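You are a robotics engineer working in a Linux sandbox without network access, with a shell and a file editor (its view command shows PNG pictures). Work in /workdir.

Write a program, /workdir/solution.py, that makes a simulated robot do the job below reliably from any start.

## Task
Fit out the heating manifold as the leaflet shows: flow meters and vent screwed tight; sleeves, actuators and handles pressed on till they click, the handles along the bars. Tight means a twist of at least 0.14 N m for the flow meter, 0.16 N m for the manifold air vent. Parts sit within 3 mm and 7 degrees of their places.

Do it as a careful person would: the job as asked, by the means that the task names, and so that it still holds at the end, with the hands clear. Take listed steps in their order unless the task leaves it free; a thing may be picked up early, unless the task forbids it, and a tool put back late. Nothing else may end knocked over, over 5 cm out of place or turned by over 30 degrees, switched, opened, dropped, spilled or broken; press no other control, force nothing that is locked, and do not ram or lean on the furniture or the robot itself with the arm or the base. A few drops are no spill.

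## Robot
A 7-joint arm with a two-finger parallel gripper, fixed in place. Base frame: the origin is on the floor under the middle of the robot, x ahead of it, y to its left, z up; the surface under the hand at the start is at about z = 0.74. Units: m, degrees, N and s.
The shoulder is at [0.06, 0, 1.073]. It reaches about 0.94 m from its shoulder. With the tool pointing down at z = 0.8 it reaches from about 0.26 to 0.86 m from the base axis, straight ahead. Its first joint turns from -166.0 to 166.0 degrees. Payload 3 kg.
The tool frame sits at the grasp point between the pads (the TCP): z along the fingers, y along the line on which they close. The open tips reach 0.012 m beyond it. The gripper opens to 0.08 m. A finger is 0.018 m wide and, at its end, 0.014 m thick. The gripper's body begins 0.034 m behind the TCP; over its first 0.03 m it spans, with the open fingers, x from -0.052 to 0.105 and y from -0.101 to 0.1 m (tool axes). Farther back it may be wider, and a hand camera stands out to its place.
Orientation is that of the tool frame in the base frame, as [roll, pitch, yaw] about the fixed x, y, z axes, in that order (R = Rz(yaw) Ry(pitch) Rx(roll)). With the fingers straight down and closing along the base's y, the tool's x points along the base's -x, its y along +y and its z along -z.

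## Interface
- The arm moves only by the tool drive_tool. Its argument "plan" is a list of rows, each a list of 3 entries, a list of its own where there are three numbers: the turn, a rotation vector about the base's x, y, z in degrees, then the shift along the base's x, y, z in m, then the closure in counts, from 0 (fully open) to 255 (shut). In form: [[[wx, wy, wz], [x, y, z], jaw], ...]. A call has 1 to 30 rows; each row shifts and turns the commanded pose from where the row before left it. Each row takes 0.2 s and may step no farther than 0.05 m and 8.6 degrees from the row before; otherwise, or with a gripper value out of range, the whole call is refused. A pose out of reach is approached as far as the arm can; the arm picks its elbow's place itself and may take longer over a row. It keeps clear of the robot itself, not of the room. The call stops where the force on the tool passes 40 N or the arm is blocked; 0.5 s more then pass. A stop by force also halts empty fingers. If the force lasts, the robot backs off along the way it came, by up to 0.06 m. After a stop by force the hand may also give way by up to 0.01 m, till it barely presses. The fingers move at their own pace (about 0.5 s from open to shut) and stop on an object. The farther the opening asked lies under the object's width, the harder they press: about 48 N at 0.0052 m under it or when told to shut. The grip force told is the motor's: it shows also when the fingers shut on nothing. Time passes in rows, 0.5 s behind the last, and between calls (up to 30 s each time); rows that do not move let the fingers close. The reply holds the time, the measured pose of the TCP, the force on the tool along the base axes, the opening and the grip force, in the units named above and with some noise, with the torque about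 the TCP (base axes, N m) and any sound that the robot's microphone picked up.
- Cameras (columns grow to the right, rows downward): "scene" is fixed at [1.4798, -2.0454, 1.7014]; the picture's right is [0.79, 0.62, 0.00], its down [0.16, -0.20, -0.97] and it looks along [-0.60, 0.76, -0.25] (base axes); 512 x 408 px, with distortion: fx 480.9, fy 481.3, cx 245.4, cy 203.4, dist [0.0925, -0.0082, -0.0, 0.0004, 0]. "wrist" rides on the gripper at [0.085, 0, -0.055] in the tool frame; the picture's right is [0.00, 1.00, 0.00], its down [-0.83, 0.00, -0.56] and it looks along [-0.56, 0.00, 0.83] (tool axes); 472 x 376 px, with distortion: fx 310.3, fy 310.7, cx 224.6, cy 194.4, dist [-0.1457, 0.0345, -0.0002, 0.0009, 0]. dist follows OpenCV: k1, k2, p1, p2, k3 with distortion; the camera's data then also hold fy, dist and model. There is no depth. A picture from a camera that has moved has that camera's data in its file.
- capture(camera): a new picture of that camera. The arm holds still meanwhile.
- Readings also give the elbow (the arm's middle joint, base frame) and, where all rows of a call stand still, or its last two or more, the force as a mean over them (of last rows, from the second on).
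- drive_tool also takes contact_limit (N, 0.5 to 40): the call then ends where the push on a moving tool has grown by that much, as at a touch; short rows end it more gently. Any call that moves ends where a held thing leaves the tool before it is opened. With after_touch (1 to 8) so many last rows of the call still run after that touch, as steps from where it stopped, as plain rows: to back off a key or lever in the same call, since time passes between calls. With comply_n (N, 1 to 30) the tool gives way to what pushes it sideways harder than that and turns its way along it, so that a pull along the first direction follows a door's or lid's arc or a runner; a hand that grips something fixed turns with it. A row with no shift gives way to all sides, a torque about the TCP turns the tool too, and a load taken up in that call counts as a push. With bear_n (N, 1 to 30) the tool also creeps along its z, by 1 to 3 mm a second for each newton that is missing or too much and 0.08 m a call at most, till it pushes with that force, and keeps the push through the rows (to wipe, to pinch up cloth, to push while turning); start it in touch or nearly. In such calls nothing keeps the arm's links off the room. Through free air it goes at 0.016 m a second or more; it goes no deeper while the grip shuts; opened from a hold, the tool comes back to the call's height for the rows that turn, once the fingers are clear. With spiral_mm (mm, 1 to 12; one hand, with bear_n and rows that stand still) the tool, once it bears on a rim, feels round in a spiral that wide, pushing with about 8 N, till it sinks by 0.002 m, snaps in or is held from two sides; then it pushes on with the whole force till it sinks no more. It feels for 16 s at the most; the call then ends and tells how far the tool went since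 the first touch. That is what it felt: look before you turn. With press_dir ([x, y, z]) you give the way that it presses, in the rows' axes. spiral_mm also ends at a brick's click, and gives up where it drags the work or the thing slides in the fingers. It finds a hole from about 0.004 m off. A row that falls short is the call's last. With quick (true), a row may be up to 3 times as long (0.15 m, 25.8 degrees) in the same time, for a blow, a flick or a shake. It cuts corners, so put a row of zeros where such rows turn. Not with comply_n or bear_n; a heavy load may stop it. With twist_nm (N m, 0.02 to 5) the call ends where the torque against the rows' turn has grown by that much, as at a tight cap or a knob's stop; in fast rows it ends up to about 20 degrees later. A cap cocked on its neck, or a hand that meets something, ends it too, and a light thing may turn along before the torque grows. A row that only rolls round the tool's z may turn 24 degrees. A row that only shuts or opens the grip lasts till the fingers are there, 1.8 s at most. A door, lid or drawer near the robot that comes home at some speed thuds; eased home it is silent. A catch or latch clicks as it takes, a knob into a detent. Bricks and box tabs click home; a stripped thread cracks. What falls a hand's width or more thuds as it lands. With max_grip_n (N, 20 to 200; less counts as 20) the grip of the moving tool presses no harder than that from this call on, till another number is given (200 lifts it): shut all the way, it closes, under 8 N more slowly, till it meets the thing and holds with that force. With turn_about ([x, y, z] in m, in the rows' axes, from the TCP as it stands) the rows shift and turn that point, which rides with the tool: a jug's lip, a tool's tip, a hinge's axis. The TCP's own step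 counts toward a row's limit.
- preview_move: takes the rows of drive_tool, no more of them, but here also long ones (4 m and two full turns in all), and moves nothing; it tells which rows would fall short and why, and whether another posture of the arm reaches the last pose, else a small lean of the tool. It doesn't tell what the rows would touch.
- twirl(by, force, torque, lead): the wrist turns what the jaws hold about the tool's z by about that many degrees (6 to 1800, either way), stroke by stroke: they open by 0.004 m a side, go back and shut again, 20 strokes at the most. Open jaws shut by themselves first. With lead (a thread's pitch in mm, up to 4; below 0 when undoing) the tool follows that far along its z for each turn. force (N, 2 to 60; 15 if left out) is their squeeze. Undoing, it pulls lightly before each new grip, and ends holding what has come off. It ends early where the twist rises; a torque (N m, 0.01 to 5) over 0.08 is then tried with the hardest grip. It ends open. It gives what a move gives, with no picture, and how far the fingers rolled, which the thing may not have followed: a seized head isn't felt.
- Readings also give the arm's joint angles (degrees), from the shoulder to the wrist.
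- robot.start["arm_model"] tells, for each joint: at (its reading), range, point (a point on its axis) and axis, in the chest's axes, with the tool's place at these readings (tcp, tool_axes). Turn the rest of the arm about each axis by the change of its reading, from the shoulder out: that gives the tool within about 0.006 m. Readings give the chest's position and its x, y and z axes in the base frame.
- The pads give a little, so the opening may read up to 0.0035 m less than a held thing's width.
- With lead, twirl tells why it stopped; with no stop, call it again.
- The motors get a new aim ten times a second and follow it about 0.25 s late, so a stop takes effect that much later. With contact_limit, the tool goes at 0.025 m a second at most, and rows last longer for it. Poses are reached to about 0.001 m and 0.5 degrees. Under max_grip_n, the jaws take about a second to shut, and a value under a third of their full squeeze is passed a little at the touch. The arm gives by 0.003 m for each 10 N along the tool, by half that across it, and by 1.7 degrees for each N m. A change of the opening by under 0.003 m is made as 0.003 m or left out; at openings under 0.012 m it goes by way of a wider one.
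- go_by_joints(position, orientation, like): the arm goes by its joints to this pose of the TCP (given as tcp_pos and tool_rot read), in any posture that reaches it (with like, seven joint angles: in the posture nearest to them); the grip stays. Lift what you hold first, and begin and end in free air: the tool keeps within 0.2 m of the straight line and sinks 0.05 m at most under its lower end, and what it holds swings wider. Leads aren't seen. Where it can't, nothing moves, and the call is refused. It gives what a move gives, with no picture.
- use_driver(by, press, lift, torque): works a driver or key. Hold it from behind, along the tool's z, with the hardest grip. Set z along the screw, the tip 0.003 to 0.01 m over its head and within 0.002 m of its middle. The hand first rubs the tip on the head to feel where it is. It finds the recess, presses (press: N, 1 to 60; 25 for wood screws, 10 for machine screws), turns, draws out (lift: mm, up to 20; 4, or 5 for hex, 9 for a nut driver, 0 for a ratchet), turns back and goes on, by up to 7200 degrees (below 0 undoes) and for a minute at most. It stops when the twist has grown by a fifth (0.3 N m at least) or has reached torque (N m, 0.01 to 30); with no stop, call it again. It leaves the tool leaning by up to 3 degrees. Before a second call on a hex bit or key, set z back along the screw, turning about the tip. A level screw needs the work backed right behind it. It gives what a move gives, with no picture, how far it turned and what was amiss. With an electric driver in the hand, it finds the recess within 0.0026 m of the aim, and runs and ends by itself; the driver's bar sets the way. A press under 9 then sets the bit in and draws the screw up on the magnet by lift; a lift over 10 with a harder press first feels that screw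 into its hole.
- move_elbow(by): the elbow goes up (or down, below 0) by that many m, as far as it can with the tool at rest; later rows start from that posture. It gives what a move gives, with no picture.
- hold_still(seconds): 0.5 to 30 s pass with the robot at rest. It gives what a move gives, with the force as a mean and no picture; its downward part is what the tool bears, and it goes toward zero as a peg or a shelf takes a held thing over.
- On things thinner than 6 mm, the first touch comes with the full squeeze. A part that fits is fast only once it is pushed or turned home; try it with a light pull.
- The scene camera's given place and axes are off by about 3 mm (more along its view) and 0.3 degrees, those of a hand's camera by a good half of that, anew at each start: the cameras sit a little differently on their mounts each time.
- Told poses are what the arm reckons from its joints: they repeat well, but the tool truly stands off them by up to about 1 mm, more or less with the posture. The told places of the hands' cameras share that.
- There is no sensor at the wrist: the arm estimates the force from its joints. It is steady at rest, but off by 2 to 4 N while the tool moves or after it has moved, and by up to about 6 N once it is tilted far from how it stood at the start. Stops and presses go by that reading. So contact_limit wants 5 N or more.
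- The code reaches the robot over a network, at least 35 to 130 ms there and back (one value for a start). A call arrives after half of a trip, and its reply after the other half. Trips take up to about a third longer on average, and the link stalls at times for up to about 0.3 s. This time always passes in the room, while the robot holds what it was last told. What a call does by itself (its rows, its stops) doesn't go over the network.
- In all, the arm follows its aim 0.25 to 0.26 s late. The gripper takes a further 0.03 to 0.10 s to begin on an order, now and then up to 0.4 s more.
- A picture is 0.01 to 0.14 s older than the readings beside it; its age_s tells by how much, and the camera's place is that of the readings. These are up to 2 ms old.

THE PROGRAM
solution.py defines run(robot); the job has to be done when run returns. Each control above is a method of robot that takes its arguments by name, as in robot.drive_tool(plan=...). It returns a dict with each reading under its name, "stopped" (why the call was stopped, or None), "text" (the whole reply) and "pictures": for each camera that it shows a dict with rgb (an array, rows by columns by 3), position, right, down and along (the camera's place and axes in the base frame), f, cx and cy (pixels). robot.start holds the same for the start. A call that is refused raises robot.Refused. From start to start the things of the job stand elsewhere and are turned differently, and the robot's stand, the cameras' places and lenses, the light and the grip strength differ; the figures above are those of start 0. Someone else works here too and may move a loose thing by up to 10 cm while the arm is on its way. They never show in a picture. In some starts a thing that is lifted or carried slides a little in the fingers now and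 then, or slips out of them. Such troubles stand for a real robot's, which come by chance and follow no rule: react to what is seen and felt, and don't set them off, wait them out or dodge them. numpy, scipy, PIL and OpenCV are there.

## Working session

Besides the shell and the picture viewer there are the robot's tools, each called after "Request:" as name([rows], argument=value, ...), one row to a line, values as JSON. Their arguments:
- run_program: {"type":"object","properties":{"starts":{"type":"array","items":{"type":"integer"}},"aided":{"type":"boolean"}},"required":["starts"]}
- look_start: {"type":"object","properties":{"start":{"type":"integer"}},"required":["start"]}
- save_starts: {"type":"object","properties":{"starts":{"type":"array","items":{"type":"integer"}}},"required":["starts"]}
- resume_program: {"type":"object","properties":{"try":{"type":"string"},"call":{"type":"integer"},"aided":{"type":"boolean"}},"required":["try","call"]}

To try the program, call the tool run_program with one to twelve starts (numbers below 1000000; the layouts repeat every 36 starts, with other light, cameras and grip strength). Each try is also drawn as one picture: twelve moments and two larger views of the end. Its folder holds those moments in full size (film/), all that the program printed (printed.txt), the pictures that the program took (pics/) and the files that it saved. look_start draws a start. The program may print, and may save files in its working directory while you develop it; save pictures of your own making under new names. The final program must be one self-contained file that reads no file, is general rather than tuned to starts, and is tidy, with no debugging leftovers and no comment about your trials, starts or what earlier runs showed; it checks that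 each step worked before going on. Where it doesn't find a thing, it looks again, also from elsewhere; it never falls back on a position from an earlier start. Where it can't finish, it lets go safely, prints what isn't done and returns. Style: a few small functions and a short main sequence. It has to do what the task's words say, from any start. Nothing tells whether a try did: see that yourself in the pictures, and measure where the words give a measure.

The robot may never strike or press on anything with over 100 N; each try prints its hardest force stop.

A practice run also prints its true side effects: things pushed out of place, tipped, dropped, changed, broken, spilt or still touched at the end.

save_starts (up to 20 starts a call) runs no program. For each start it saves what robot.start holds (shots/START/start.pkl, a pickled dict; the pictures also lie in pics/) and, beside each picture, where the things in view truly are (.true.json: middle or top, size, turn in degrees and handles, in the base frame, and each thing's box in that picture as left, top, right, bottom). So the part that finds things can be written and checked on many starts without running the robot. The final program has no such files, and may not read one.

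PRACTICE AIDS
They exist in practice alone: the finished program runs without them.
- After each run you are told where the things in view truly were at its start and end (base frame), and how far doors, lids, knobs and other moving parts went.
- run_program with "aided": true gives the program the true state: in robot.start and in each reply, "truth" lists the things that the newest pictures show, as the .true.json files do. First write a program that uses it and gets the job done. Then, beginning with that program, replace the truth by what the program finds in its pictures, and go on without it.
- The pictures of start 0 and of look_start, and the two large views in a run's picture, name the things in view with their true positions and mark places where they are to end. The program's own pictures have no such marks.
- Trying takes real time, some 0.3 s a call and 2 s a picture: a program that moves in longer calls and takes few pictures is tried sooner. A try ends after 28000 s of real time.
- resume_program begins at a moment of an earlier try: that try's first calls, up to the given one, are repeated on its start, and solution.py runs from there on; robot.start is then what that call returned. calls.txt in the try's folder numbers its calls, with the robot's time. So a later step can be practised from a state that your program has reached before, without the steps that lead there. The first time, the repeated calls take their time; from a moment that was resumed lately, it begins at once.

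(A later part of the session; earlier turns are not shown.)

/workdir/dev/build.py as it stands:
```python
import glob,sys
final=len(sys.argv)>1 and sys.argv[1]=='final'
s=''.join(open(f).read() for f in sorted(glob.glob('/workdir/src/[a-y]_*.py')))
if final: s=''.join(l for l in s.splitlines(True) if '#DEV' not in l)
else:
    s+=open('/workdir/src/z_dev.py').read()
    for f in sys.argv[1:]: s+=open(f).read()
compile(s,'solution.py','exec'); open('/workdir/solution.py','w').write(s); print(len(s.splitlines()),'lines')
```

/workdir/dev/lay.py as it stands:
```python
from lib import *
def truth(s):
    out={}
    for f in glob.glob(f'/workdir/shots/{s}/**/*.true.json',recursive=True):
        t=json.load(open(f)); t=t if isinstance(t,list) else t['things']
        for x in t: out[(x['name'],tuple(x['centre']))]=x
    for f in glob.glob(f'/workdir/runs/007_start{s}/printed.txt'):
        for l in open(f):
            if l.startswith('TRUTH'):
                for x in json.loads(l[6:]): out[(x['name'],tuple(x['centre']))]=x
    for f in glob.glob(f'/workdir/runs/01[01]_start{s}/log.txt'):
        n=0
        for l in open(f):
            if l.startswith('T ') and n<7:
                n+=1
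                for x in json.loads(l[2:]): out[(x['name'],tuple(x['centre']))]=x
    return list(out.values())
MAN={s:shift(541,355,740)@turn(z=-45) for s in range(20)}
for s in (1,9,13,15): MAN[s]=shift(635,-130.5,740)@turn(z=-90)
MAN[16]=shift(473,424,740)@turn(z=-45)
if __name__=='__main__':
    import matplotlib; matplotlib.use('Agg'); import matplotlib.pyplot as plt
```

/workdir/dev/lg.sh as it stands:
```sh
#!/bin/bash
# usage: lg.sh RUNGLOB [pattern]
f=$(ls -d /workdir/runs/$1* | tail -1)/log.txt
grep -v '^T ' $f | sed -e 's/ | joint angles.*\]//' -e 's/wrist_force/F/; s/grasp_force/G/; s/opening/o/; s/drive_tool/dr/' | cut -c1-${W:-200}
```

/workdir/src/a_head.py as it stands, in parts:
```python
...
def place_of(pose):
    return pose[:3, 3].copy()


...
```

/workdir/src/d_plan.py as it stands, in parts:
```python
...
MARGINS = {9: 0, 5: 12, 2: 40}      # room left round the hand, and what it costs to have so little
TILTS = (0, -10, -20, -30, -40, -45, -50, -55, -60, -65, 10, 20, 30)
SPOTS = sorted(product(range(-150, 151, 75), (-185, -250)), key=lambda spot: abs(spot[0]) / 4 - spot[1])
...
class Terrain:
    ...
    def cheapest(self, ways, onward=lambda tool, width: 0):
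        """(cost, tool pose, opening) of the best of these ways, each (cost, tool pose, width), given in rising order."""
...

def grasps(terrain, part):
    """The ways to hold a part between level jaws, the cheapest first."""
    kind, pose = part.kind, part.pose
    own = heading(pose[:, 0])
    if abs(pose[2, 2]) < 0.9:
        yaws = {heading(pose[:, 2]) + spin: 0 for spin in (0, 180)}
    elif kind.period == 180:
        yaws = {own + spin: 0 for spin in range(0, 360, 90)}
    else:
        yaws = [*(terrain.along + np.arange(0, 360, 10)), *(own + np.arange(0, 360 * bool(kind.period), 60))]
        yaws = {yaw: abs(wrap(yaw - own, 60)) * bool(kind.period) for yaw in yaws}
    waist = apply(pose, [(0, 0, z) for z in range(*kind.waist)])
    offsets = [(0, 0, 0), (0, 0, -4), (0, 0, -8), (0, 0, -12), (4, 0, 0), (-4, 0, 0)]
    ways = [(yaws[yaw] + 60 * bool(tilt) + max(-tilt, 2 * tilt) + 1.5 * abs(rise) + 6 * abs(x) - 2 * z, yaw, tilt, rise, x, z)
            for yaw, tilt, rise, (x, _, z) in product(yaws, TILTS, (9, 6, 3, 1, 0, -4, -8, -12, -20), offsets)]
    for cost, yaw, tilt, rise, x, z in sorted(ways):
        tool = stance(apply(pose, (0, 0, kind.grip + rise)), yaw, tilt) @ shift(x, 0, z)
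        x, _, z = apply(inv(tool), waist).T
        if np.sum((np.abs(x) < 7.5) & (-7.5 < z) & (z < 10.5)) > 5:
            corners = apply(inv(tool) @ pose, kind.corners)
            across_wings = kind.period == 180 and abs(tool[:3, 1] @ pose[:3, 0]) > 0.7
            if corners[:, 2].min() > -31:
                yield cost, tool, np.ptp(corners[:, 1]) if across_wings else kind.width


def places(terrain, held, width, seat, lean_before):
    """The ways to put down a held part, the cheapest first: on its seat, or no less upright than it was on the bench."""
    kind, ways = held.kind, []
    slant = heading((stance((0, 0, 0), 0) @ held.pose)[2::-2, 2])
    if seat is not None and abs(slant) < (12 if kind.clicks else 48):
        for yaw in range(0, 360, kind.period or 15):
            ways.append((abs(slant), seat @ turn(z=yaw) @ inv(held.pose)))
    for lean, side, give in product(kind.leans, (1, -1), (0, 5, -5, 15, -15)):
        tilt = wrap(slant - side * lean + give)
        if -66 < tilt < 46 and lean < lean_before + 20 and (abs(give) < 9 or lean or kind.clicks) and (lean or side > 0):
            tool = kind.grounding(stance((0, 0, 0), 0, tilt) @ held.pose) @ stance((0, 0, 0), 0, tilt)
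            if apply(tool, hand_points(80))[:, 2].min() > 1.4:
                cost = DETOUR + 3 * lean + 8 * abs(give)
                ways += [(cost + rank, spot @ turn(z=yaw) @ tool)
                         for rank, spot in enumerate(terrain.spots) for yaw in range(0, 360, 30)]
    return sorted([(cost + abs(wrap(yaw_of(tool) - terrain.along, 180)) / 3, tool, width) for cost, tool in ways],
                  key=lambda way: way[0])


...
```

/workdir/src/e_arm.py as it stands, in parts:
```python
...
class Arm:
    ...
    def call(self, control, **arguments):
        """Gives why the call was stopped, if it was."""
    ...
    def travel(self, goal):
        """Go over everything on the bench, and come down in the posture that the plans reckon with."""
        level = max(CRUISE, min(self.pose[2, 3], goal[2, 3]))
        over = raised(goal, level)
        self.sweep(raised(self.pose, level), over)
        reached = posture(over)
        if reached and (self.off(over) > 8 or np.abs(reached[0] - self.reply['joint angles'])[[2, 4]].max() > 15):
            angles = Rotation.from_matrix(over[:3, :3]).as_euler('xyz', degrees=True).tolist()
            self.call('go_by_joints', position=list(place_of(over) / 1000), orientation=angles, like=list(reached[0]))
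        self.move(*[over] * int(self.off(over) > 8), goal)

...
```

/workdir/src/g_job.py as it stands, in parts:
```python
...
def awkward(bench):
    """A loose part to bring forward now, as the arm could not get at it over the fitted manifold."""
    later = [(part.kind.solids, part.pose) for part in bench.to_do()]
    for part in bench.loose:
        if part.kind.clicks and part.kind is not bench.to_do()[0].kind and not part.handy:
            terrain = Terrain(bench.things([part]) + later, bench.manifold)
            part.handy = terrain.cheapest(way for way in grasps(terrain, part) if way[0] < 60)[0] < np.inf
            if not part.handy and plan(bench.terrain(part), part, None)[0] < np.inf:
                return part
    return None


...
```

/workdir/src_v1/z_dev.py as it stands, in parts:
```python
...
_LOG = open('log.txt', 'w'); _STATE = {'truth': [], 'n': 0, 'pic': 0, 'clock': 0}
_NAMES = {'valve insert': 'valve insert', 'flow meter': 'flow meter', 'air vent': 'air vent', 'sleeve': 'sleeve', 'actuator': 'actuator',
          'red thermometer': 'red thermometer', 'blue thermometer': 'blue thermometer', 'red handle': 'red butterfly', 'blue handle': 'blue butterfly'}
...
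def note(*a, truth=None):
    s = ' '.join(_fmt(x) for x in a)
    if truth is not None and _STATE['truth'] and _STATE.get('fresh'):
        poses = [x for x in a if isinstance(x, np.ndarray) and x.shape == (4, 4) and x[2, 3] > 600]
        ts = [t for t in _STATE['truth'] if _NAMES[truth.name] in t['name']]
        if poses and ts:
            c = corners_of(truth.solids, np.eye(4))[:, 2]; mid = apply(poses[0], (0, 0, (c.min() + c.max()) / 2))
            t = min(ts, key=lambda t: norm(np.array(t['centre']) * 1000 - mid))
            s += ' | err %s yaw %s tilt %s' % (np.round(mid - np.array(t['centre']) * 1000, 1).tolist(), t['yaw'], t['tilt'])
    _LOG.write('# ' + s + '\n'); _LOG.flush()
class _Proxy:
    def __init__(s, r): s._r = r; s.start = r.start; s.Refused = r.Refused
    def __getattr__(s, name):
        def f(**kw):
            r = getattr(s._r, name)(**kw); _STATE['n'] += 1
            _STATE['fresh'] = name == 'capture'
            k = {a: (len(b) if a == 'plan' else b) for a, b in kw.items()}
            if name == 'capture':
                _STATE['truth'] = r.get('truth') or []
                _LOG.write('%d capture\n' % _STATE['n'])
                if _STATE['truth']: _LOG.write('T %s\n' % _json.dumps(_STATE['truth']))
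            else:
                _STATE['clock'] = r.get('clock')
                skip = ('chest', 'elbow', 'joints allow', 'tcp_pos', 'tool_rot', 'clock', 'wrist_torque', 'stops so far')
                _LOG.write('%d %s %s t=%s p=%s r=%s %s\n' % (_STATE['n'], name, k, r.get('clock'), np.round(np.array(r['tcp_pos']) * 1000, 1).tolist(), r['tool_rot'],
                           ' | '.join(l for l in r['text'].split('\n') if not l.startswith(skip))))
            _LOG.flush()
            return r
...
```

```bash
cd /workdir && python3 - <<'E'
p='src/d_plan.py'; s=open(p).read()
s=s.replace("TILTS = (0, -10, -20, -30, -40, -45, -50, -55, -60, -65, 10, 20, 30)","TILTS = (0, -10, -20, -30, -35, -40, -45, -50, -55, 10, 20, 30)").replace("if -66 < tilt","if -56 < tilt")
s=s.replace("def grasps(terrain, part):","def grasps(terrain, part, tilts=TILTS):").replace("product(yaws, TILTS, (9","product(yaws, tilts, (9")
open(p,'w').write(s)
p='src/g_job.py'; s=open(p).read()
s=s.replace("terrain.cheapest(way for way in grasps(terrain, part) if way[0] < 60)[0] < np.inf","terrain.cheapest(grasps(terrain, part, [0]))[0] < np.inf")
open(p,'w').write(s)
E
cd dev; (python3 tplan.py 1 0 2 3 5 6 7 8 9 10 > /tmp/p1 & python3 tplan.py 11 12 13 14 15 17 19 > /tmp/p2; wait); cat /tmp/p1 /tmp/p2
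```

```text
Still running in the background as job /tmp/bash_jobs.1000/a09e9877b57b (pid 4564).
```

```bash
cat /tmp/p1 /tmp/p2; ls /tmp/bash_jobs.1000/a09e9877b57b; cat /tmp/bash_jobs.1000/a09e9877b57b/rc 2>/dev/null; pgrep -af tplan
```

```text
1 *sle(-10>-10 l0):91 *act(-20>-20 l0):97 *act(-35>-35 l0):148 ins ins ins met met met ven sle sle sle act act act the the - han 85s
0 *act(-10>-10 l0):84 *act(-35>-35 l0):118 ins ins ins met met met ven sle sle sle act act act the the han han(-10>-10 l0):87 70s
2 *sle(-10>-10 l0):113 *act(-35>-35 l0):125 ins ins ins met met met ven sle sle sle act act act the the han han(-10>-10 l0):79 51s
3 *act(-10>-10 l0):79 ins ins ins met met met ven sle sle sle act act act the the han han 48s
5 *sle:67 *act(-20>-20 l0):98 *sle:43 *act(-20>-20 l0):87 ins ins ins met met met ven sle sle sle act act act the the han han 105s
6 *act(-20>-20 l0):87 *act(-20>-20 l0):87 *act(-40>-40 l0):159 ins ins ins met met met ven sle sle sle:51 act act act the the han han 111s
7 *act(-30>-30 l0):120 *act(-35>-35 l0):120 *han(20>20 l0):115 ins ins ins met met met ven sle sle sle act act act the the han han 63s
8 *act(-20>-20 l0):92 *act(-20>-20 l0):87 ins ins ins met met met ven sle sle sle act act act the the han *han han 77s
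9 *act(-10>-10 l0):79 *sle(-10>-10 l0):87 *act(-30>-30 l0):116 *han:66 ins ins ins met met met ven sle sle sle act act act the the - han 80s
10 *sle(10>10 l0):84 *act(-30>-30 l0):97 *act(-20>-20 l0):94 ins ins ins met met met ven sle sle sle act act act the the han han 84s
11 *act(-20>-20 l0):87 *act(-35>-35 l0):119 ins ins ins met met met ven sle sle sle:65 act act act the the han han 71s
12 *sle *act(-35>-35 l0):152 ins ins ins met met met ven sle sle sle act act act the the han han 53s
13 *act(-30>-30 l0):126 *act(-40>-40 l0):128 ins ins ins met met met ven sle sle sle act act act the the han *han:65 han 65s
14 - - - - - - - *act(-10>-10 l0):80 *act(-20>-20 l0):94 *act(-20>-20 l0):91 sle sle *sle(30>30 l0):128 sle act act act - - han han 116s
15 *act(-20>-20 l0):95 *han(20>20 l0):127 ins ins ins met met met ven sle sle sle act act act the the - han 53s
17 *act(-10>-10 l0):85 *act(-20>-20 l0):92 *act(-20>-20 l0):97 ins ins ins met met met ven sle sle sle act act act the the han *han han 110s
19 *act(-30>-30 l0):97 ins ins ins met met met ven sle sle sle:41 act act act the the han han 43s
pid
rc
stderr
stdout
waiter
0
```

```bash
cd /workdir && python3 - <<'E'
p='src/e_arm.py'; s=open(p).read()
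s=s.replace("""            self.call('go_by_joints', position=list(place_of(over) / 1000), orientation=angles, like=list(reached[0]))
""","""            position, like = (place_of(over) / 1000).tolist(), reached[0].tolist()
            self.call('go_by_joints', position=position, orientation=angles, like=like)
""")
open(p,'w').write(s)
p='src/z_dev.py'; s=open(p).read()
s=s.replace("""    _LOG.write('# ' + s + '\\n'); _LOG.flush()
""","""    _LOG.write('# ' + s + '\\n'); _LOG.flush()
    if a[0] == 'MISHAP':
        _STATE['mishaps'] = _STATE.get('mishaps', 0) + 1
        if _STATE['mishaps'] > _LIMIT: raise RuntimeError('too many mishaps')
""").replace("_NAMES = {","_LIMIT = 3\n_NAMES = {")
s=s.replace("""            r = getattr(s._r, name)(**kw); _STATE['n'] += 1
""","""            _STATE['n'] += 1
            try: r = getattr(s._r, name)(**kw)
            except s.Refused as e: _LOG.write('%d %s REFUSED %s\\n' % (_STATE['n'], name, e)); raise
""")
open(p,'w').write(s)
E
python3 dev/build.py
```

```text
1273 lines
```

Request:
run_program(starts=[0,1,16,4], aided=true)

```text
start 0: the program ran to its end; ended at 1242 s after 465 calls; force stops 1, the hardest at 40 N; side effects: none; picture: runs/014_start0/film.png
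truly, at the start (base frame, m): valve insert middle [0.163, 0.484, 0.761], turned -14.0 degrees; valve insert middle [0.229, 0.467, 0.761], turned 3.0 degrees; valve insert middle [0.295, 0.45, 0.761], turned 20.0 degrees; red thermometer middle [0.197, 0.616, 0.757], turned -14.0 degrees; blue thermometer middle [0.263, 0.599, 0.757], turned -14.0 degrees; valve actuator middle [0.794, 0.345, 0.767], turned -76.0 degrees; flow meter middle [0.18, 0.55, 0.777], turned -14.0 degrees; locking sleeve middle [0.635, 0.18, 0.755], turned -66.0 degrees; valve actuator middle [0.79, 0.219, 0.767], turned -72.0 degrees; flow meter middle [0.246, 0.533, 0.777], turned -14.0 degrees; locking sleeve middle [0.71, 0.245, 0.755], turned -79.0 degrees; valve actuator middle [0.88, 0.298, 0.767], turned -61.0 degrees; flow meter middle [0.312, 0.516, 0.777], turned -14.0 degrees; locking sleeve middle [0.64, 0.087, 0.755], turned -36.0 degrees; manifold air vent middle [0.329, 0.582, 0.778], turned -14.0 degrees; red butterfly handle middle [0.51, 0.155, 0.751], turned -64.0 degrees
truly, at the end (base frame, m): red thermometer middle [0.425, 0.399, 0.831], turned 0.0 degrees; blue thermometer middle [0.498, 0.473, 0.831], turned 0.0 degrees; valve actuator middle [0.539, 0.433, 0.848], turned -4.0 degrees; flow meter middle [0.465, 0.359, 0.851], turned 2.0 degrees; locking sleeve middle [0.465, 0.359, 0.835], turned 85.0 degrees; valve actuator middle [0.578, 0.394, 0.848], turned -9.0 degrees; locking sleeve middle [0.504, 0.32, 0.835], turned -75.0 degrees; valve actuator middle [0.617, 0.355, 0.848], turned -77.0 degrees; locking sleeve middle [0.543, 0.282, 0.835], turned 48.0 degrees; manifold air vent middle [0.584, 0.241, 0.853], turned 15.0 degrees; red butterfly handle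 middle [0.38, 0.444, 0.835], turned 135.0 degrees; blue butterfly handle middle [0.454, 0.518, 0.835], turned -45.0 degrees; drilled parts board middle [0.246, 0.533, 0.749], turned -14.0 degrees; manifold leaflet middle [0.525, 0.768, 0.873], turned -28.0 degrees
Looking again, as the actuator is not where it was seen.
The manifold is fitted out.
real 3510 s

start 1: the program ran to its end; ended at 873 s after 288 calls; force stops 0; side effects: none; picture: runs/014_start1/film.png
truly, at the start (base frame, m): valve insert middle [0.488, 0.212, 0.761], turned -74.0 degrees; valve insert middle [0.506, 0.147, 0.761], turned -57.0 degrees; valve insert middle [0.525, 0.081, 0.761], turned -40.0 degrees; red thermometer middle [0.618, 0.249, 0.757], turned -74.0 degrees; blue thermometer middle [0.637, 0.184, 0.757], turned -74.0 degrees; valve actuator middle [0.819, -0.226, 0.767], turned -118.0 degrees; flow meter middle [0.553, 0.231, 0.777], turned -74.0 degrees; locking sleeve middle [0.54, -0.27, 0.755], turned -60.0 degrees; valve actuator middle [0.776, -0.441, 0.767], turned -68.0 degrees; flow meter middle [0.572, 0.165, 0.777], turned -74.0 degrees; locking sleeve middle [0.687, -0.344, 0.755], turned -115.0 degrees; valve actuator middle [0.846, -0.416, 0.767], turned -119.0 degrees; flow meter middle [0.59, 0.1, 0.777], turned -74.0 degrees; locking sleeve middle [0.61, -0.368, 0.755], turned -76.0 degrees; manifold air vent middle [0.656, 0.119, 0.778], turned -74.0 degrees; red butterfly handle middle [0.435, -0.301, 0.751], turned -94.0 degrees
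truly, at the end (base frame, m): red thermometer middle [0.618, 0.249, 0.757], turned -74.0 degrees; blue thermometer middle [0.637, 0.184, 0.757], turned -74.0 degrees; valve actuator middle [0.819, -0.226, 0.767], turned -118.0 degrees; locking sleeve middle [0.45, -0.13, 0.755], turned 139.0 degrees; valve actuator middle [0.45, -0.054, 0.767], turned -128.0 degrees; locking sleeve middle [0.687, -0.344, 0.755], turned -115.0 degrees; valve actuator middle [0.45, 0.02, 0.767], turned -179.0 degrees; flow meter middle [0.59, 0.1, 0.777], turned -74.0 degrees; locking sleeve middle [0.61, -0.368, 0.755], turned -76.0 degrees; manifold air vent middle [0.656, 0.119, 0.778], turned -74.0 degrees; red butterfly handle middle [0.435, -0.301, 0.751], turned -94.0 degrees; blue butterfly handle middle [0.489, -0.482, 0.751], turned -60.0 degrees; drilled parts board middle [0.572, 0.165, 0.749], turned -74.0 degrees; manifold leaflet middle [0.936, 0.255, 0.873], turned -83.0 degrees
Looking again, as the flow meter is not where it was seen.
Looking again, as the flow meter is not where it was seen.
Looking again, as the flow meter is not where it was seen.
Looking again, as the flow meter is not where it was seen.
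Traceback (most recent call last):
  File "solution.py", line 1196, in fit_out
    take(bench, part, seat)
    ~~~~^^^^^^^^^^^^^^^^^^^
  File "solution.py", line 989, in take
    arm, (tool, opening) = bench.arm, approach(bench, part, seat)
                                      ~~~~~~~~^^^^^^^^^^^^^^^^^^^
  File "solution.py", line 982, in approach
    raise Mishap(f'the {part.kind.name} is not where it was seen')
<run_path>.Mishap: the flow meter is not where it was seen

During handling of the above exception, another exception occurred:

Traceback (most recent call last):
  File "solution.py", line 1270, in run
    try: _run(_Proxy(robot))
         ~~~~^^^^^^^^^^^^^^^
  File "solution.py", line 1212, in run
    fit_out(bench)
    ~~~~~~~^^^^^^^
  File "solution.py", line 1200, in fit_out
    note('MISHAP', trouble)  #DEV
    ~~~~^^^^^^^^^^^^^^^^^^^
  File "solution.py", line 1245, in note
    if _STATE['mishaps'] > _LIMIT: raise RuntimeError('too many mishaps')
                                   ^^^^^^^^^^^^^^^^^^^^^^^^^^^^^^^^^^^^^^
RuntimeError: too many mishaps
real 2333 s

start 16: the program ran to its end; ended at 888 s after 222 calls; force stops 0; side effects: none; picture: runs/014_start16/film.png
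truly, at the start (base frame, m): valve insert middle [0.188, 0.6, 0.761], turned -17.0 degrees; valve insert middle [0.253, 0.58, 0.761], turned 0.0 degrees; valve insert middle [0.318, 0.56, 0.761], turned 17.0 degrees; red thermometer middle [0.227, 0.73, 0.757], turned -17.0 degrees; blue thermometer middle [0.292, 0.71, 0.757], turned -17.0 degrees; valve actuator middle [0.736, 0.438, 0.767], turned -48.0 degrees; flow meter middle [0.207, 0.665, 0.777], turned -17.0 degrees; locking sleeve middle [0.594, 0.242, 0.755], turned -79.0 degrees; valve actuator middle [0.786, 0.359, 0.767], turned -20.0 degrees; flow meter middle [0.272, 0.645, 0.777], turned -17.0 degrees; locking sleeve middle [0.639, 0.322, 0.755], turned -28.0 degrees; valve actuator middle [0.814, 0.238, 0.767], turned -25.0 degrees; flow meter middle [0.337, 0.625, 0.777], turned -17.0 degrees; locking sleeve middle [0.637, 0.195, 0.755], turned -16.0 degrees; manifold air vent middle [0.357, 0.69, 0.778], turned -17.0 degrees; red butterfly handle middle [0.436, 0.243, 0.751], turned -50.0 degrees
truly, at the end (base frame, m): valve insert middle [0.546, 0.425, 0.835], turned 8.0 degrees; valve insert middle [0.507, 0.464, 0.835], turned 75.0 degrees; valve insert middle [0.318, 0.56, 0.761], turned 17.0 degrees; red thermometer middle [0.227, 0.73, 0.757], turned -17.0 degrees; blue thermometer middle [0.292, 0.71, 0.757], turned -17.0 degrees; valve actuator middle [0.233, 0.403, 0.767], turned -127.0 degrees; flow meter middle [0.207, 0.665, 0.777], turned -17.0 degrees; locking sleeve middle [0.594, 0.242, 0.755], turned -79.0 degrees; valve actuator middle [0.799, 0.497, 0.761], turned -5.0 degrees; flow meter middle [0.272, 0.645, 0.777], turned -17.0 degrees; locking sleeve middle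 [0.639, 0.322, 0.755], turned -28.0 degrees; valve actuator middle [0.814, 0.238, 0.767], turned -25.0 degrees; flow meter middle [0.337, 0.625, 0.777], turned -17.0 degrees; locking sleeve middle [0.637, 0.195, 0.755], turned -16.0 degrees; manifold air vent middle [0.357, 0.69, 0.778], turned -17.0 degrees; red butterfly handle middle [0.436, 0.243, 0.751], turned -50.0 degrees
Looking again, as stopped in row 4: the held thing left the tool; the commanded pose is now the measured one.
Looking again, as the valve insert is not where it was seen.
Looking again, as the valve insert is not where it was seen.
Looking again, as the valve insert is not where it was seen.
Traceback (most recent call last):
  File "solution.py", line 1196, in fit_out
    take(bench, part, seat)
    ~~~~^^^^^^^^^^^^^^^^^^^
  File "solution.py", line 989, in take
    arm, (tool, opening) = bench.arm, approach(bench, part, seat)
                                      ~~~~~~~~^^^^^^^^^^^^^^^^^^^
  File "solution.py", line 982, in approach
    raise Mishap(f'the {part.kind.name} is not where it was seen')
<run_path>.Mishap: the valve insert is not where it was seen

During handling of the above exception, another exception occurred:

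Traceback (most recent call last):
  File "solution.py", line 1270, in run
    try: _run(_Proxy(robot))
         ~~~~^^^^^^^^^^^^^^^
  File "solution.py", line 1212, in run
    fit_out(bench)
    ~~~~~~~^^^^^^^
  File "solution.py", line 1200, in fit_out
    note('MISHAP', trouble)  #DEV
    ~~~~^^^^^^^^^^^^^^^^^^^
  File "solution.py", line 1245, in note
    if _STATE['mishaps'] > _LIMIT: raise RuntimeError('too many mishaps')
                                   ^^^^^^^^^^^^^^^^^^^^^^^^^^^^^^^^^^^^^^
RuntimeError: too many mishaps
real 2393 s

start 4: the program ran to its end; ended at 1987 s after 856 calls; force stops 2, the hardest at 40 N; side effects: hm red handle on the floor; picture: runs/014_start4/film.png
truly, at the start (base frame, m): valve actuator middle [0.715, 0.293, 0.767], turned -16.0 degrees; locking sleeve middle [0.638, 0.154, 0.755], turned -29.0 degrees; valve actuator middle [0.784, 0.355, 0.767], turned -68.0 degrees; locking sleeve middle [0.718, 0.194, 0.755], turned -41.0 degrees; valve actuator middle [0.842, 0.24, 0.767], turned -54.0 degrees; locking sleeve middle [0.766, 0.12, 0.755], turned -18.0 degrees; red butterfly handle middle [0.528, 0.209, 0.751], turned -15.0 degrees; blue butterfly handle middle [0.632, 0.057, 0.751], turned -25.0 degrees; drilled parts board middle [0.196, 0.554, 0.749], turned -37.0 degrees
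truly, at the end (base frame, m): drilled parts board middle [0.196, 0.554, 0.749], turned -37.0 degrees; manifold leaflet middle [0.414, 0.783, 0.873], turned -42.0 degrees
The valve insert has slid by 4 mm between the pads.
Looking again, as stopped in row 5: the held thing left the tool; the commanded pose is now the measured one.
Looking again, as no red handle is to be seen.
Looking again, as the red handle is not where it was seen.
Looking again, as no red handle is to be seen.
Traceback (most recent call last):
  File "solution.py", line 1195, in fit_out
    part, seat = choose(bench)
                 ~~~~~~^^^^^^^
  File "solution.py", line 1166, in choose
    raise Mishap(f'no {goal.kind.name} is to be seen')
<run_path>.Mishap: no red handle is to be seen

During handling of the above exception, another exception occurred:

Traceback (most recent call last):
  File "solution.py", line 1270, in run
    try: _run(_Proxy(robot))
         ~~~~^^^^^^^^^^^^^^^
  File "solution.py", line 1212, in run
    fit_out(bench)
    ~~~~~~~^^^^^^^
  File "solution.py", line 1200, in fit_out
    note('MISHAP', trouble)  #DEV
    ~~~~^^^^^^^^^^^^^^^^^^^
  File "solution.py", line 1245, in note
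    if _STATE['mishaps'] > _LIMIT: raise RuntimeError('too many mishaps')
                                   ^^^^^^^^^^^^^^^^^^^^^^^^^^^^^^^^^^^^^^
RuntimeError: too many mishaps
real 5963 s
```

View /workdir/runs/014_start0/film.png

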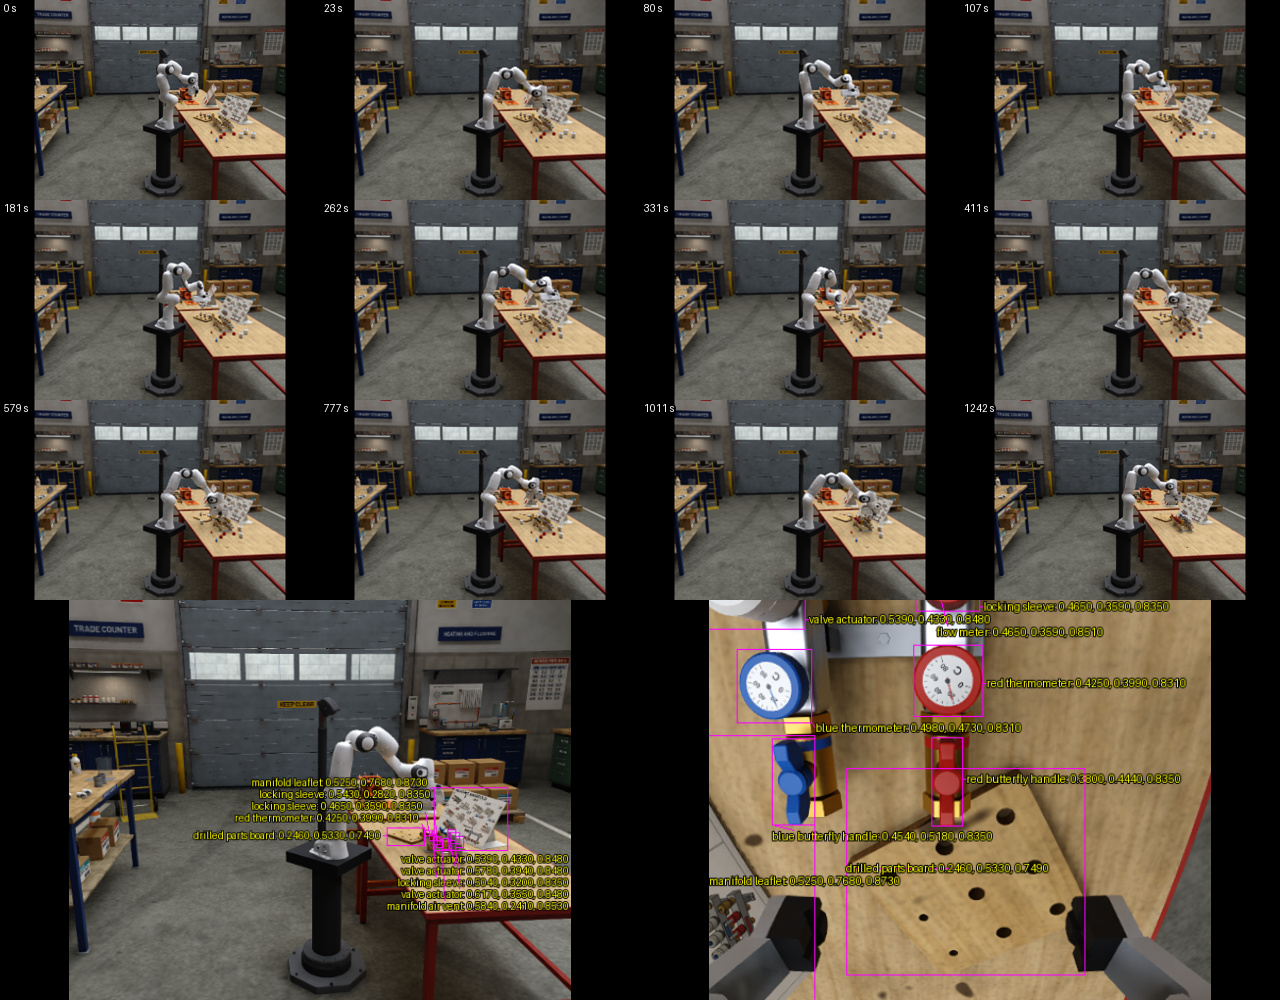

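```bash
cd /workdir; W=150 dev/lg.sh 014_start0 | grep '^#' | grep -v '^# identify' | cut -c1-150 | head -150
```

```text
# manifold 25 0.49 <542.8 352.8 740.0 y-45.0 l0.0>
# manifold 0.52 <540.1 355.0 740.0 y-44.9 l0.0>
# calibration [0.62, 0.66, 0.67, 0.64, 0.61]
# measured <540.6 357.2 740.0 y-44.9 l0.0> [0.71, -0.35, -0.73, -0.12, 0.11, -0.03]
# on seat valve insert 0.44+0.32 0.36+0.29 0.51+0.30
# board 0.60 <245.0 533.4 758.0 y-15.0 l0.0>
# plan actuator 426.26 <879.5 298.2 775.1 y-164.9 l145> -35.00 59
# plan actuator 426.74 <880.0 298.2 775.1 y-164.9 l145> -35.00 59
# held 0.70 <303.4 331.5 809.9 y-65.1 l0.2> before 0.70 slid 1.10 lean 0.05 | err [-0.5, -0.5, -0.2] yaw -121.0 tilt 0
# plan actuator 390.92 <793.9 344.6 775.1 y-154.9 l170> -10.00 59
# MISHAP the actuator is not where it was seen
# on seat valve insert 0.46+0.31 0.48+0.29 0.51+0.28
# plan valve insert 5.28 <229.6 465.6 773.0 y66.9 l180> 0.00 38
# plan valve insert 5.51 <229.0 467.0 773.0 y62.5 l180> 0.00 38
# held 0.65 <615.5 355.7 891.5 y75.2 l1.3> before 0.64 slid 1.51 lean 1.05 | err [-0.5, 0.7, 0.4] yaw 75.0 tilt 0
# seat 0.63 <0.0 -0.2 -0.1 y0.0 l0.0>
# gap 0.29 [-0.11, 0.43, 0.29]
# on seat valve insert 0.59+0.57 0.57+0.56 0.56+0.52
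# plan valve insert 6.55 <162.8 482.6 773.0 y44.7 l180> 0.00 38
# plan valve insert 6.50 <162.8 483.8 773.0 y45.9 l180> 0.00 38
# held 0.60 <576.6 393.6 892.3 y75.1 l0.4> before 0.59 slid 1.40 lean 0.35 | err [-0.4, -0.4, 0.2] yaw 75.0 tilt 0
# seat 0.62 <0.2 -0.2 -0.1 y-0.0 l0.0>
# gap 0.56 [0.32, 0.23, 0.56]
# on seat valve insert 0.58+0.54 0.57+0.54 0.56+0.50
# plan valve insert 15.99 <294.7 448.9 773.0 y139.2 l180> 0.00 32
# plan valve insert 20.17 <294.6 450.1 773.0 y135.1 l180> 0.00 32
# held 0.56 <537.5 433.5 891.6 y15.0 l1.0> before 0.55 slid 0.91 lean 1.09 | err [-0.5, 0.5, -0.5] yaw 10.0 tilt 1
# seat 0.65 <0.4 0.1 0.0 y0.0 l0.0>
# gap 0.06 [-0.05, 0.64, 0.06]
# on seat valve insert 0.61+0.59 0.60+0.57 0.60+0.50
# plan flow meter 4.57 <312.2 514.4 787.0 y105.1 l180> 0.00 32
# plan flow meter 3.54 <311.1 515.8 787.0 y105.1 l180> 0.00 32
# held 0.50 <542.1 282.3 888.7 y30.3 l1.1> before 0.52 slid 1.08 lean 1.14 | err [-0.3, 0.4, -0.3] yaw 21.0 tilt 0
# seat 0.59 <0.1 -0.1 -0.1 y-0.0 l0.0>
# gap 5.08 [0.42, 0.48, 5.08]
# twirl None <543.0 281.4 861.8 y-45.6 l179>
# twirl the twist at the wrist rose to the torque asked for <543.9 280.2 862.3 y-56.9 l179>
# on seat flow meter 0.72+0.55 0.71+0.53 0.70+0.54
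# plan flow meter 4.91 <245.7 531.8 787.0 y115.1 l180> 0.00 32
# plan flow meter 3.81 <245.4 533.1 787.0 y115.1 l180> 0.00 32
# held 0.55 <503.9 320.2 890.2 y0.1 l0.2> before 0.55 slid 1.33 lean 0.37 | err [-0.2, -0.7, 1.2] yaw 7.0 tilt 0
# seat 0.59 <0.2 0.1 0.2 y0.0 l0.0>
# gap 4.51 [-0.02, 0.41, 4.51]
# twirl None <504.6 320.2 862.8 y-46.0 l179>
# twirl the force on the tool passed its limit at 40 N (the readings are from after the stop); the commanded pose is now the measured one <504.4 321.0
# twirl the twist at the wrist rose to the torque asked for <502.7 320.4 863.0 y11.5 l179>
# on seat flow meter 0.46+0.53 0.45+0.56 0.45+0.50
# plan flow meter 4.90 <179.6 548.4 787.0 y125.1 l180> 0.00 32
# plan flow meter 3.16 <179.2 549.9 787.0 y125.1 l180> 0.00 32
# held 0.59 <465.4 359.2 888.8 y0.3 l0.2> before 0.57 slid 1.33 lean 0.47 | err [-0.7, 0.2, 0.8] yaw -3.0 tilt 0
# seat 0.61 <0.2 0.1 0.2 y0.0 l0.0>
# gap 5.04 [-0.75, 1.01, 5.04]
# twirl None <465.4 359.3 862.1 y-45.8 l180>
# twirl the twist at the wrist rose to the torque asked for <461.6 361.4 862.6 y-25.6 l179>
# on seat flow meter 0.59+0.52 0.58+0.55 0.57+0.52
# plan air vent 5.00 <327.6 581.6 788.0 y115.1 l180> 0.00 52
# plan air vent 4.12 <328.3 581.5 788.0 y115.1 l180> 0.00 52
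# held 0.48 <583.1 240.9 890.0 y-0.2 l0.5> before 0.40 slid 0.98 lean 0.47 | err [0.1, -0.3, 0.2] yaw 8.0 tilt 1
# seat 0.57 <0.2 -0.1 -0.0 y-0.0 l0.0>
# gap 4.50 [0.24, 0.15, 4.5]
# twirl None <584.1 240.8 863.5 y-45.7 l179>
# twirl the twist at the wrist rose to the torque asked for <584.0 240.9 862.8 y12.0 l179>
# on seat air vent 0.77+0.60 0.76+0.55 0.73+0.40
# plan sleeve 4.98 <640.1 85.7 772.1 y55.1 l180> 0.00 52
# plan sleeve 4.76 <640.2 86.6 772.1 y55.1 l180> 0.00 52
# held 0.71 <541.9 281.8 899.1 y90.4 l0.6> before 0.71 slid 1.61 lean 0.65 | err [-1.0, 0.6, -1.0] yaw 48.0 tilt 0
# seat 0.50 <0.1 -0.1 0.0 y0.0 l0.0>
# gap 1.36 [-0.3, 0.2, 1.36]
# on seat sleeve 0.63+0.74 0.62+0.67 0.60+0.53
# plan sleeve 6.90 <709.8 245.2 772.1 y125.1 l180> 0.00 52
# plan sleeve 7.59 <710.0 245.3 772.1 y125.1 l180> 0.00 52
# held 0.74 <503.8 321.9 899.9 y0.3 l0.1> before 0.74 slid 1.56 lean 0.14 | err [-1.3, 0.9, -0.3] yaw -76.0 tilt 0
# seat 0.57 <-0.0 -0.0 0.2 y0.0 l0.0>
# gap 1.67 [0.58, -0.01, 1.67]
# on seat sleeve 0.64+0.71 0.63+0.59 0.61+0.48
# plan sleeve 8.03 <635.2 179.0 773.1 y-14.9 l180> 0.00 52
# plan sleeve 6.78 <635.5 179.8 772.1 y-14.9 l180> 0.00 52
# held 0.74 <464.2 359.2 898.8 y149.9 l0.4> before 0.73 slid 1.41 lean 0.32 | err [-0.8, 0.3, -0.3] yaw 82.0 tilt 0
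# seat 0.58 <-0.1 0.2 0.0 y0.0 l0.0>
# gap 1.55 [0.38, -0.25, 1.55]
# on seat sleeve 0.67+0.66 0.65+0.60 0.63+0.51
# plan actuator 3.22 <305.2 331.3 775.1 y95.1 l180> 0.00 59
# plan actuator 3.44 <304.7 332.1 775.1 y95.1 l180> 0.00 59
# held 0.54 <615.8 354.6 889.5 y45.0 l0.2> before 0.54 slid 0.63 lean 0.16 | err [-0.1, -0.4, -0.5] yaw -77.0 tilt 0
# seat 0.69 <0.3 -0.1 0.1 y0.0 l0.0>
# gap 1.29 [-0.75, 0.24, 1.29]
# on seat actuator 0.75+0.62 0.71+0.53 0.69+0.34
# plan actuator 3.05 <789.5 219.0 775.1 y65.1 l180> 0.00 59
# plan actuator 3.95 <789.7 219.4 775.1 y65.1 l180> 0.00 59
# held 0.57 <577.1 394.2 889.1 y60.0 l0.4> before 0.57 slid 0.72 lean 0.14 | err [-0.8, 0.0, -1.0] yaw -10.0 tilt 0
# seat 0.55 <0.3 -0.0 -0.1 y0.0 l0.0>
# gap 1.45 [0.2, 0.43, 1.45]
# on seat actuator 0.74+0.64 0.71+0.61 0.68+0.43
# plan actuator 8.59 <712.6 400.0 778.1 y65.1 l180> 0.00 59
# plan actuator 9.57 <713.2 400.4 778.1 y65.1 l180> 0.00 59
# held 0.56 <536.8 433.6 888.1 y75.2 l0.7> before 0.56 slid 1.00 lean 0.60 | err [0.0, 0.3, -1.0] yaw -4.0 tilt 0
# seat 0.59 <0.3 -0.0 -0.0 y0.0 l0.0>
# gap 1.61 [0.16, -0.24, 1.61]
# on seat actuator 0.72+0.63 0.67+0.57 0.64+0.43
# plan blue thermometer 3.72 <262.4 597.8 774.0 y115.1 l180> 0.00 57
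# plan blue thermometer 3.80 <262.4 598.8 774.0 y115.1 l180> 0.00 57
# held 0.81 <497.8 472.9 892.5 y0.5 l0.4> before 0.81 slid 0.73 lean 0.47 | err [-0.2, -0.1, 0.4] yaw 1.0 tilt 0
# seat 0.70 <0.3 -0.0 -0.0 y0.0 l0.0>
# gap -0.00 [0.2, 0.6, -0.0]
# on seat blue thermometer 0.78+0.76 0.75+0.75 0.73+0.71
# plan red thermometer 3.87 <196.2 614.8 774.0 y125.1 l180> 0.00 57
# plan red thermometer 3.76 <196.2 615.6 774.0 y125.1 l180> 0.00 57
# held 0.75 <425.0 398.4 894.4 y-0.0 l0.5> before 0.75 slid 0.89 lean 0.44 | err [-0.0, -0.6, 0.3] yaw 0.0 tilt 0
# seat 0.71 <-0.1 0.0 0.0 y-0.0 l0.0>
# gap 0.08 [0.24, -0.18, 0.08]
# on seat red thermometer 0.83+0.76 0.78+0.74 0.76+0.71
# plan blue handle 5.28 <636.7 -10.1 755.0 y112.3 l180> 0.00 38
# plan blue handle 5.32 <636.2 -8.9 755.0 y113.3 l180> 0.00 38
# held 0.66 <453.7 517.0 876.8 y135.0 l1.3> before 0.66 slid 1.36 lean 1.27 | err [0.6, -0.8, 0.6] yaw -45.0 tilt 0
# seat 0.63 <0.1 0.2 0.0 y0.0 l0.0>
# gap 1.46 [-0.02, 0.01, 1.46]
# on seat blue handle 0.82+0.67 0.79+0.62 0.77+0.56
# plan red handle 93.03 <509.4 153.6 755.0 y-63.1 l170> -10.00 38
# plan red handle 97.42 <510.2 154.5 758.0 y-63.2 l170> -10.00 38
# held 0.50 <379.7 443.9 876.9 y-44.6 l0.2> before 0.50 slid 0.77 lean 0.27 | err [-0.3, -0.0, -0.3] yaw 135.0 tilt 0
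# seat 0.77 <-0.3 0.0 0.0 y-0.0 l0.0>
# gap 1.38 [0.64, 0.21, 1.38]
# on seat red handle 0.84+0.62 0.84+0.61 0.81+0.54
```

```bash
cd /workdir && echo == 1; W=170 dev/lg.sh 014_start1/ | grep -B9 -m2 'MISHAP' | cut -c1-170; echo == 16;  W=170 dev/lg.sh 014_start16 | grep -B7 -m3 'MISHAP'; echo == 4; W=210 dev/lg.sh 014_start4 | grep -B22 -A6 -m1 'MISHAP'
```

```text
== 1
== 16
# plan actuator 387.62 <785.5 358.0 775.1 y-155.1 l170> -10.00 59
50 dr {'plan': 2} t=225.3 p=[785.9, 355.9, 817.1] r=[179.9, -9.8, 25.1] F: [-0.9, 0.2, 0.8] | o: 0.0591 | G: 0.2
51 dr {'plan': 1} t=226.0 p=[785.6, 358.4, 821.0] r=[179.9, -9.8, 25.0] F: [-0.5, -0.5, -0.1] | o: 0.0591 | G: 0.2
52 dr {'plan': 12, 'contact_limit': 7} t=229.0 p=[785.5, 358.0, 775.3] r=[-179.6, -10.1, 24.7] F: [-2.2, -0.2, 3.0] | o: 0.0591 | G: 0.0
53 dr {'plan': 1, 'max_grip_n': 45} t=230.4 p=[785.3, 358.0, 775.0] r=[-179.5, -10.1, 24.7] F: [-2.1, -0.2, 3.0] | mean force: [-2.16, -0.23, 2.93] | o: 0.0409 | G: 39.8
54 dr {'plan': 3} t=231.6 p=[785.6, 358.5, 795.8] r=[-179.5, -10.0, 24.7] F: [-1.8, -0.3, 0.3] | o: 0.0409 | G: 39.9
55 dr {'plan': 4} t=233.1 p=[785.3, 358.2, 970.3] r=[-180.0, -10.0, 24.7] F: [-1.3, -0.1, 1.3] | o: 0.0 | G: 31.0 | heard: thud | stopped in row 4: the held thing left th
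# MISHAP stopped in row 4: the held thing left the tool; the commanded pose is now the measured one
--
158 capture
# on seat valve insert 0.62+0.57 0.62+0.54 0.64+0.49
# plan valve insert 80.89 <317.9 558.4 774.0 y44.9 l180> 0.00 28
159 dr {'plan': 18} t=553.5 p=[318.1, 559.6, 969.9] r=[-180.0, 0.1, -134.9] F: [-0.2, -0.8, 0.4] | o: 0.0451 | G: 0.0
160 dr {'plan': 3} t=554.6 p=[318.0, 558.0, 837.9] r=[180.0, -0.2, -134.8] F: [-1.8, -0.2, 0.3] | o: 0.0451 | G: 0.1
161 capture
# identify valve insert 0:0.00 90:0.00 0:0.00 <323.9 550.9 758.0 y-39.8 l0.0> | err [5.9, -9.1, -0.1] yaw 17.0 tilt 0
# MISHAP the valve insert is not where it was seen
--
# identify flow meter 0:1.31 99:0.00 0:1.30 <338.6 623.0 758.0 y-18.5 l0.0> | err [1.6, -2.0, 0.0] yaw -17.0 tilt 0
# identify red thermometer 0:2.02 43:1.60 89:1.08 179:1.23 0:1.99 <230.2 727.1 758.0 y-34.1 l0.0> | err [3.2, -2.9, -0.1] yaw -17.0 tilt 0
# plan valve insert 84.11 <319.2 558.3 774.0 y44.9 l180> 0.00 28
189 dr {'plan': 14} t=719.8 p=[319.6, 558.8, 970.3] r=[-179.9, -0.3, -135.2] F: [-2.3, 0.2, 1.4] | o: 0.0451 | G: 0.1
190 dr {'plan': 3} t=721.1 p=[319.1, 558.2, 838.3] r=[-179.9, 0.0, -134.9] F: [-0.4, -1.0, 1.4] | o: 0.0451 | G: 0.0
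191 capture
# identify valve insert 0:0.00 90:0.00 0:0.00 <325.2 550.8 758.0 y-43.5 l0.0> | err [7.2, -9.2, -0.1] yaw 17.0 tilt 0
# MISHAP the valve insert is not where it was seen
== 4
348 dr {'plan': 2} t=1067.0 p=[576.7, 393.8, 886.4] r=[-179.9, -0.4, -44.6] F: [-0.6, 1.7, -0.7] | o: 0.0402 | G: 48.3
349 dr {'plan': 9, 'contact_limit': 7} t=1069.6 p=[577.1, 394.0, 856.3] r=[-179.8, -0.4, -44.1] F: [0.2, 1.4, 0.9] | o: 0.0402 | G: 47.6 | stopped in row 9: the force on the tool changed by as much as was asked
# gap 1.55 [0.03, 0.09, 1.55]
350 dr {'plan': 14, 'bear_n': 30, 'press_dir': [0, 0, -1]} t=1073.0 p=[577.5, 394.2, 854.0] r=[-179.9, -0.3, -44.0] F: [-6.8, -5.2, 28.2] | mean force: [-5.91, -4.43, 25.96] | o: 0.0402 | G: 48.1 | heard: snap
351 dr {'plan': 1} t=1075.0 p=[577.5, 394.1, 853.9] r=[-179.9, -0.3, -43.9] F: [-0.1, 1.2, 0.0] | mean force: [0.0, 1.21, 0.2] | o: 0.0515 | G: 0.0
352 dr {'plan': 1} t=1075.8 p=[575.7, 393.9, 863.8] r=[179.8, -0.1, -43.9] F: [-0.1, 0.9, -0.6] | o: 0.0515 | G: 0.1
353 dr {'plan': 1} t=1076.6 p=[578.2, 393.6, 878.6] r=[-179.8, -0.3, -43.9] F: [-0.1, 0.9, -1.0] | o: 0.0515 | G: 0.0
354 dr {'plan': 2} t=1077.6 p=[577.8, 394.1, 924.0] r=[-179.8, -0.3, -43.9] F: [-0.2, 1.2, -0.5] | o: 0.08 | G: 0.1
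355 capture
# on seat actuator 0.74+0.64 0.71+0.60 0.67+0.39
# plan red handle 435.11 <527.3 206.4 758.8 y74.6 l160> 20.00 68
356 dr {'plan': 11} t=1081.9 p=[527.4, 205.5, 970.3] r=[179.8, 20.2, -106.0] F: [0.2, 2.2, 0.0] | o: 0.0679 | G: 0.0
357 dr {'plan': 4} t=1083.3 p=[527.4, 206.1, 823.3] r=[-179.9, 19.7, -105.0] F: [0.9, 0.3, -0.4] | o: 0.0679 | G: 0.1
358 capture
# identify red handle 0:2.12 89:1.57 179:0.94 0:2.12 <528.1 208.6 740.0 y165.0 l0.0> | err [0.1, -0.4, -0.3] yaw -15.0 tilt 0
# plan red handle 435.12 <527.8 207.2 758.8 y75.0 l160> 20.00 68
359 dr {'plan': 2} t=1086.7 p=[528.3, 207.8, 804.8] r=[179.8, 20.1, -105.1] F: [0.6, 0.5, 0.9] | o: 0.0679 | G: 0.1
360 dr {'plan': 1} t=1087.6 p=[527.6, 207.4, 803.4] r=[-179.7, 20.3, -105.0] F: [0.6, 1.4, 0.7] | o: 0.0679 | G: 0.2
361 dr {'plan': 12, 'contact_limit': 7} t=1090.6 p=[527.9, 207.1, 758.9] r=[179.8, 20.0, -105.1] F: [0.6, 1.0, -0.3] | o: 0.0679 | G: 0.0
362 dr {'plan': 1, 'max_grip_n': 45} t=1092.1 p=[527.8, 207.4, 758.7] r=[-180.0, 19.7, -105.0] F: [0.6, 1.0, -0.5] | mean force: [0.55, 0.95, -0.44] | o: 0.055 | G: 48.1
363 dr {'plan': 3} t=1093.3 p=[527.4, 207.0, 778.7] r=[-180.0, 19.7, -105.0] F: [-0.3, 1.1, -0.1] | o: 0.055 | G: 48.3
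364 dr {'plan': 5} t=1095.1 p=[527.0, 206.8, 970.3] r=[179.9, 19.6, -105.1] F: [1.2, 1.0, -0.4] | o: 0.0 | G: 36.3 | heard: thud | stopped in row 5: the held thing left the tool; the commanded pose is now the m
# MISHAP stopped in row 5: the held thing left the tool; the commanded pose is now the measured one
365 dr {'plan': 1} t=1096.1 p=[527.1, 206.8, 970.3] r=[179.9, 19.6, -105.1] F: [1.3, 1.1, -0.4] | mean force: [1.29, 1.03, -0.33] | o: 0.0109 | G: 0.1 | heard: thud, thud
366 dr {'plan': 1} t=1096.9 p=[527.1, 206.8, 970.3] r=[179.9, 19.6, -105.1] F: [1.3, 1.1, -0.3] | mean force: [1.25, 1.11, -0.33] | o: 0.0109 | G: 0.1
367 dr {'plan': 10} t=1100.0 p=[535.4, 435.2, 970.3] r=[179.7, -10.2, -44.9] F: [0.3, 1.0, 0.8] | o: 0.0796 | G: 0.1
368 dr {'plan': 1} t=1100.8 p=[535.2, 436.0, 933.5] r=[-179.5, -9.9, -45.2] F: [-0.1, 0.8, 1.0] | o: 0.0796 | G: 0.0
369 capture
# on seat actuator -0.03+0.14 -0.03+0.15 -0.04+0.15grep: /workdir/runs/014_start1/solution.py/log.txt: Not a directory
```

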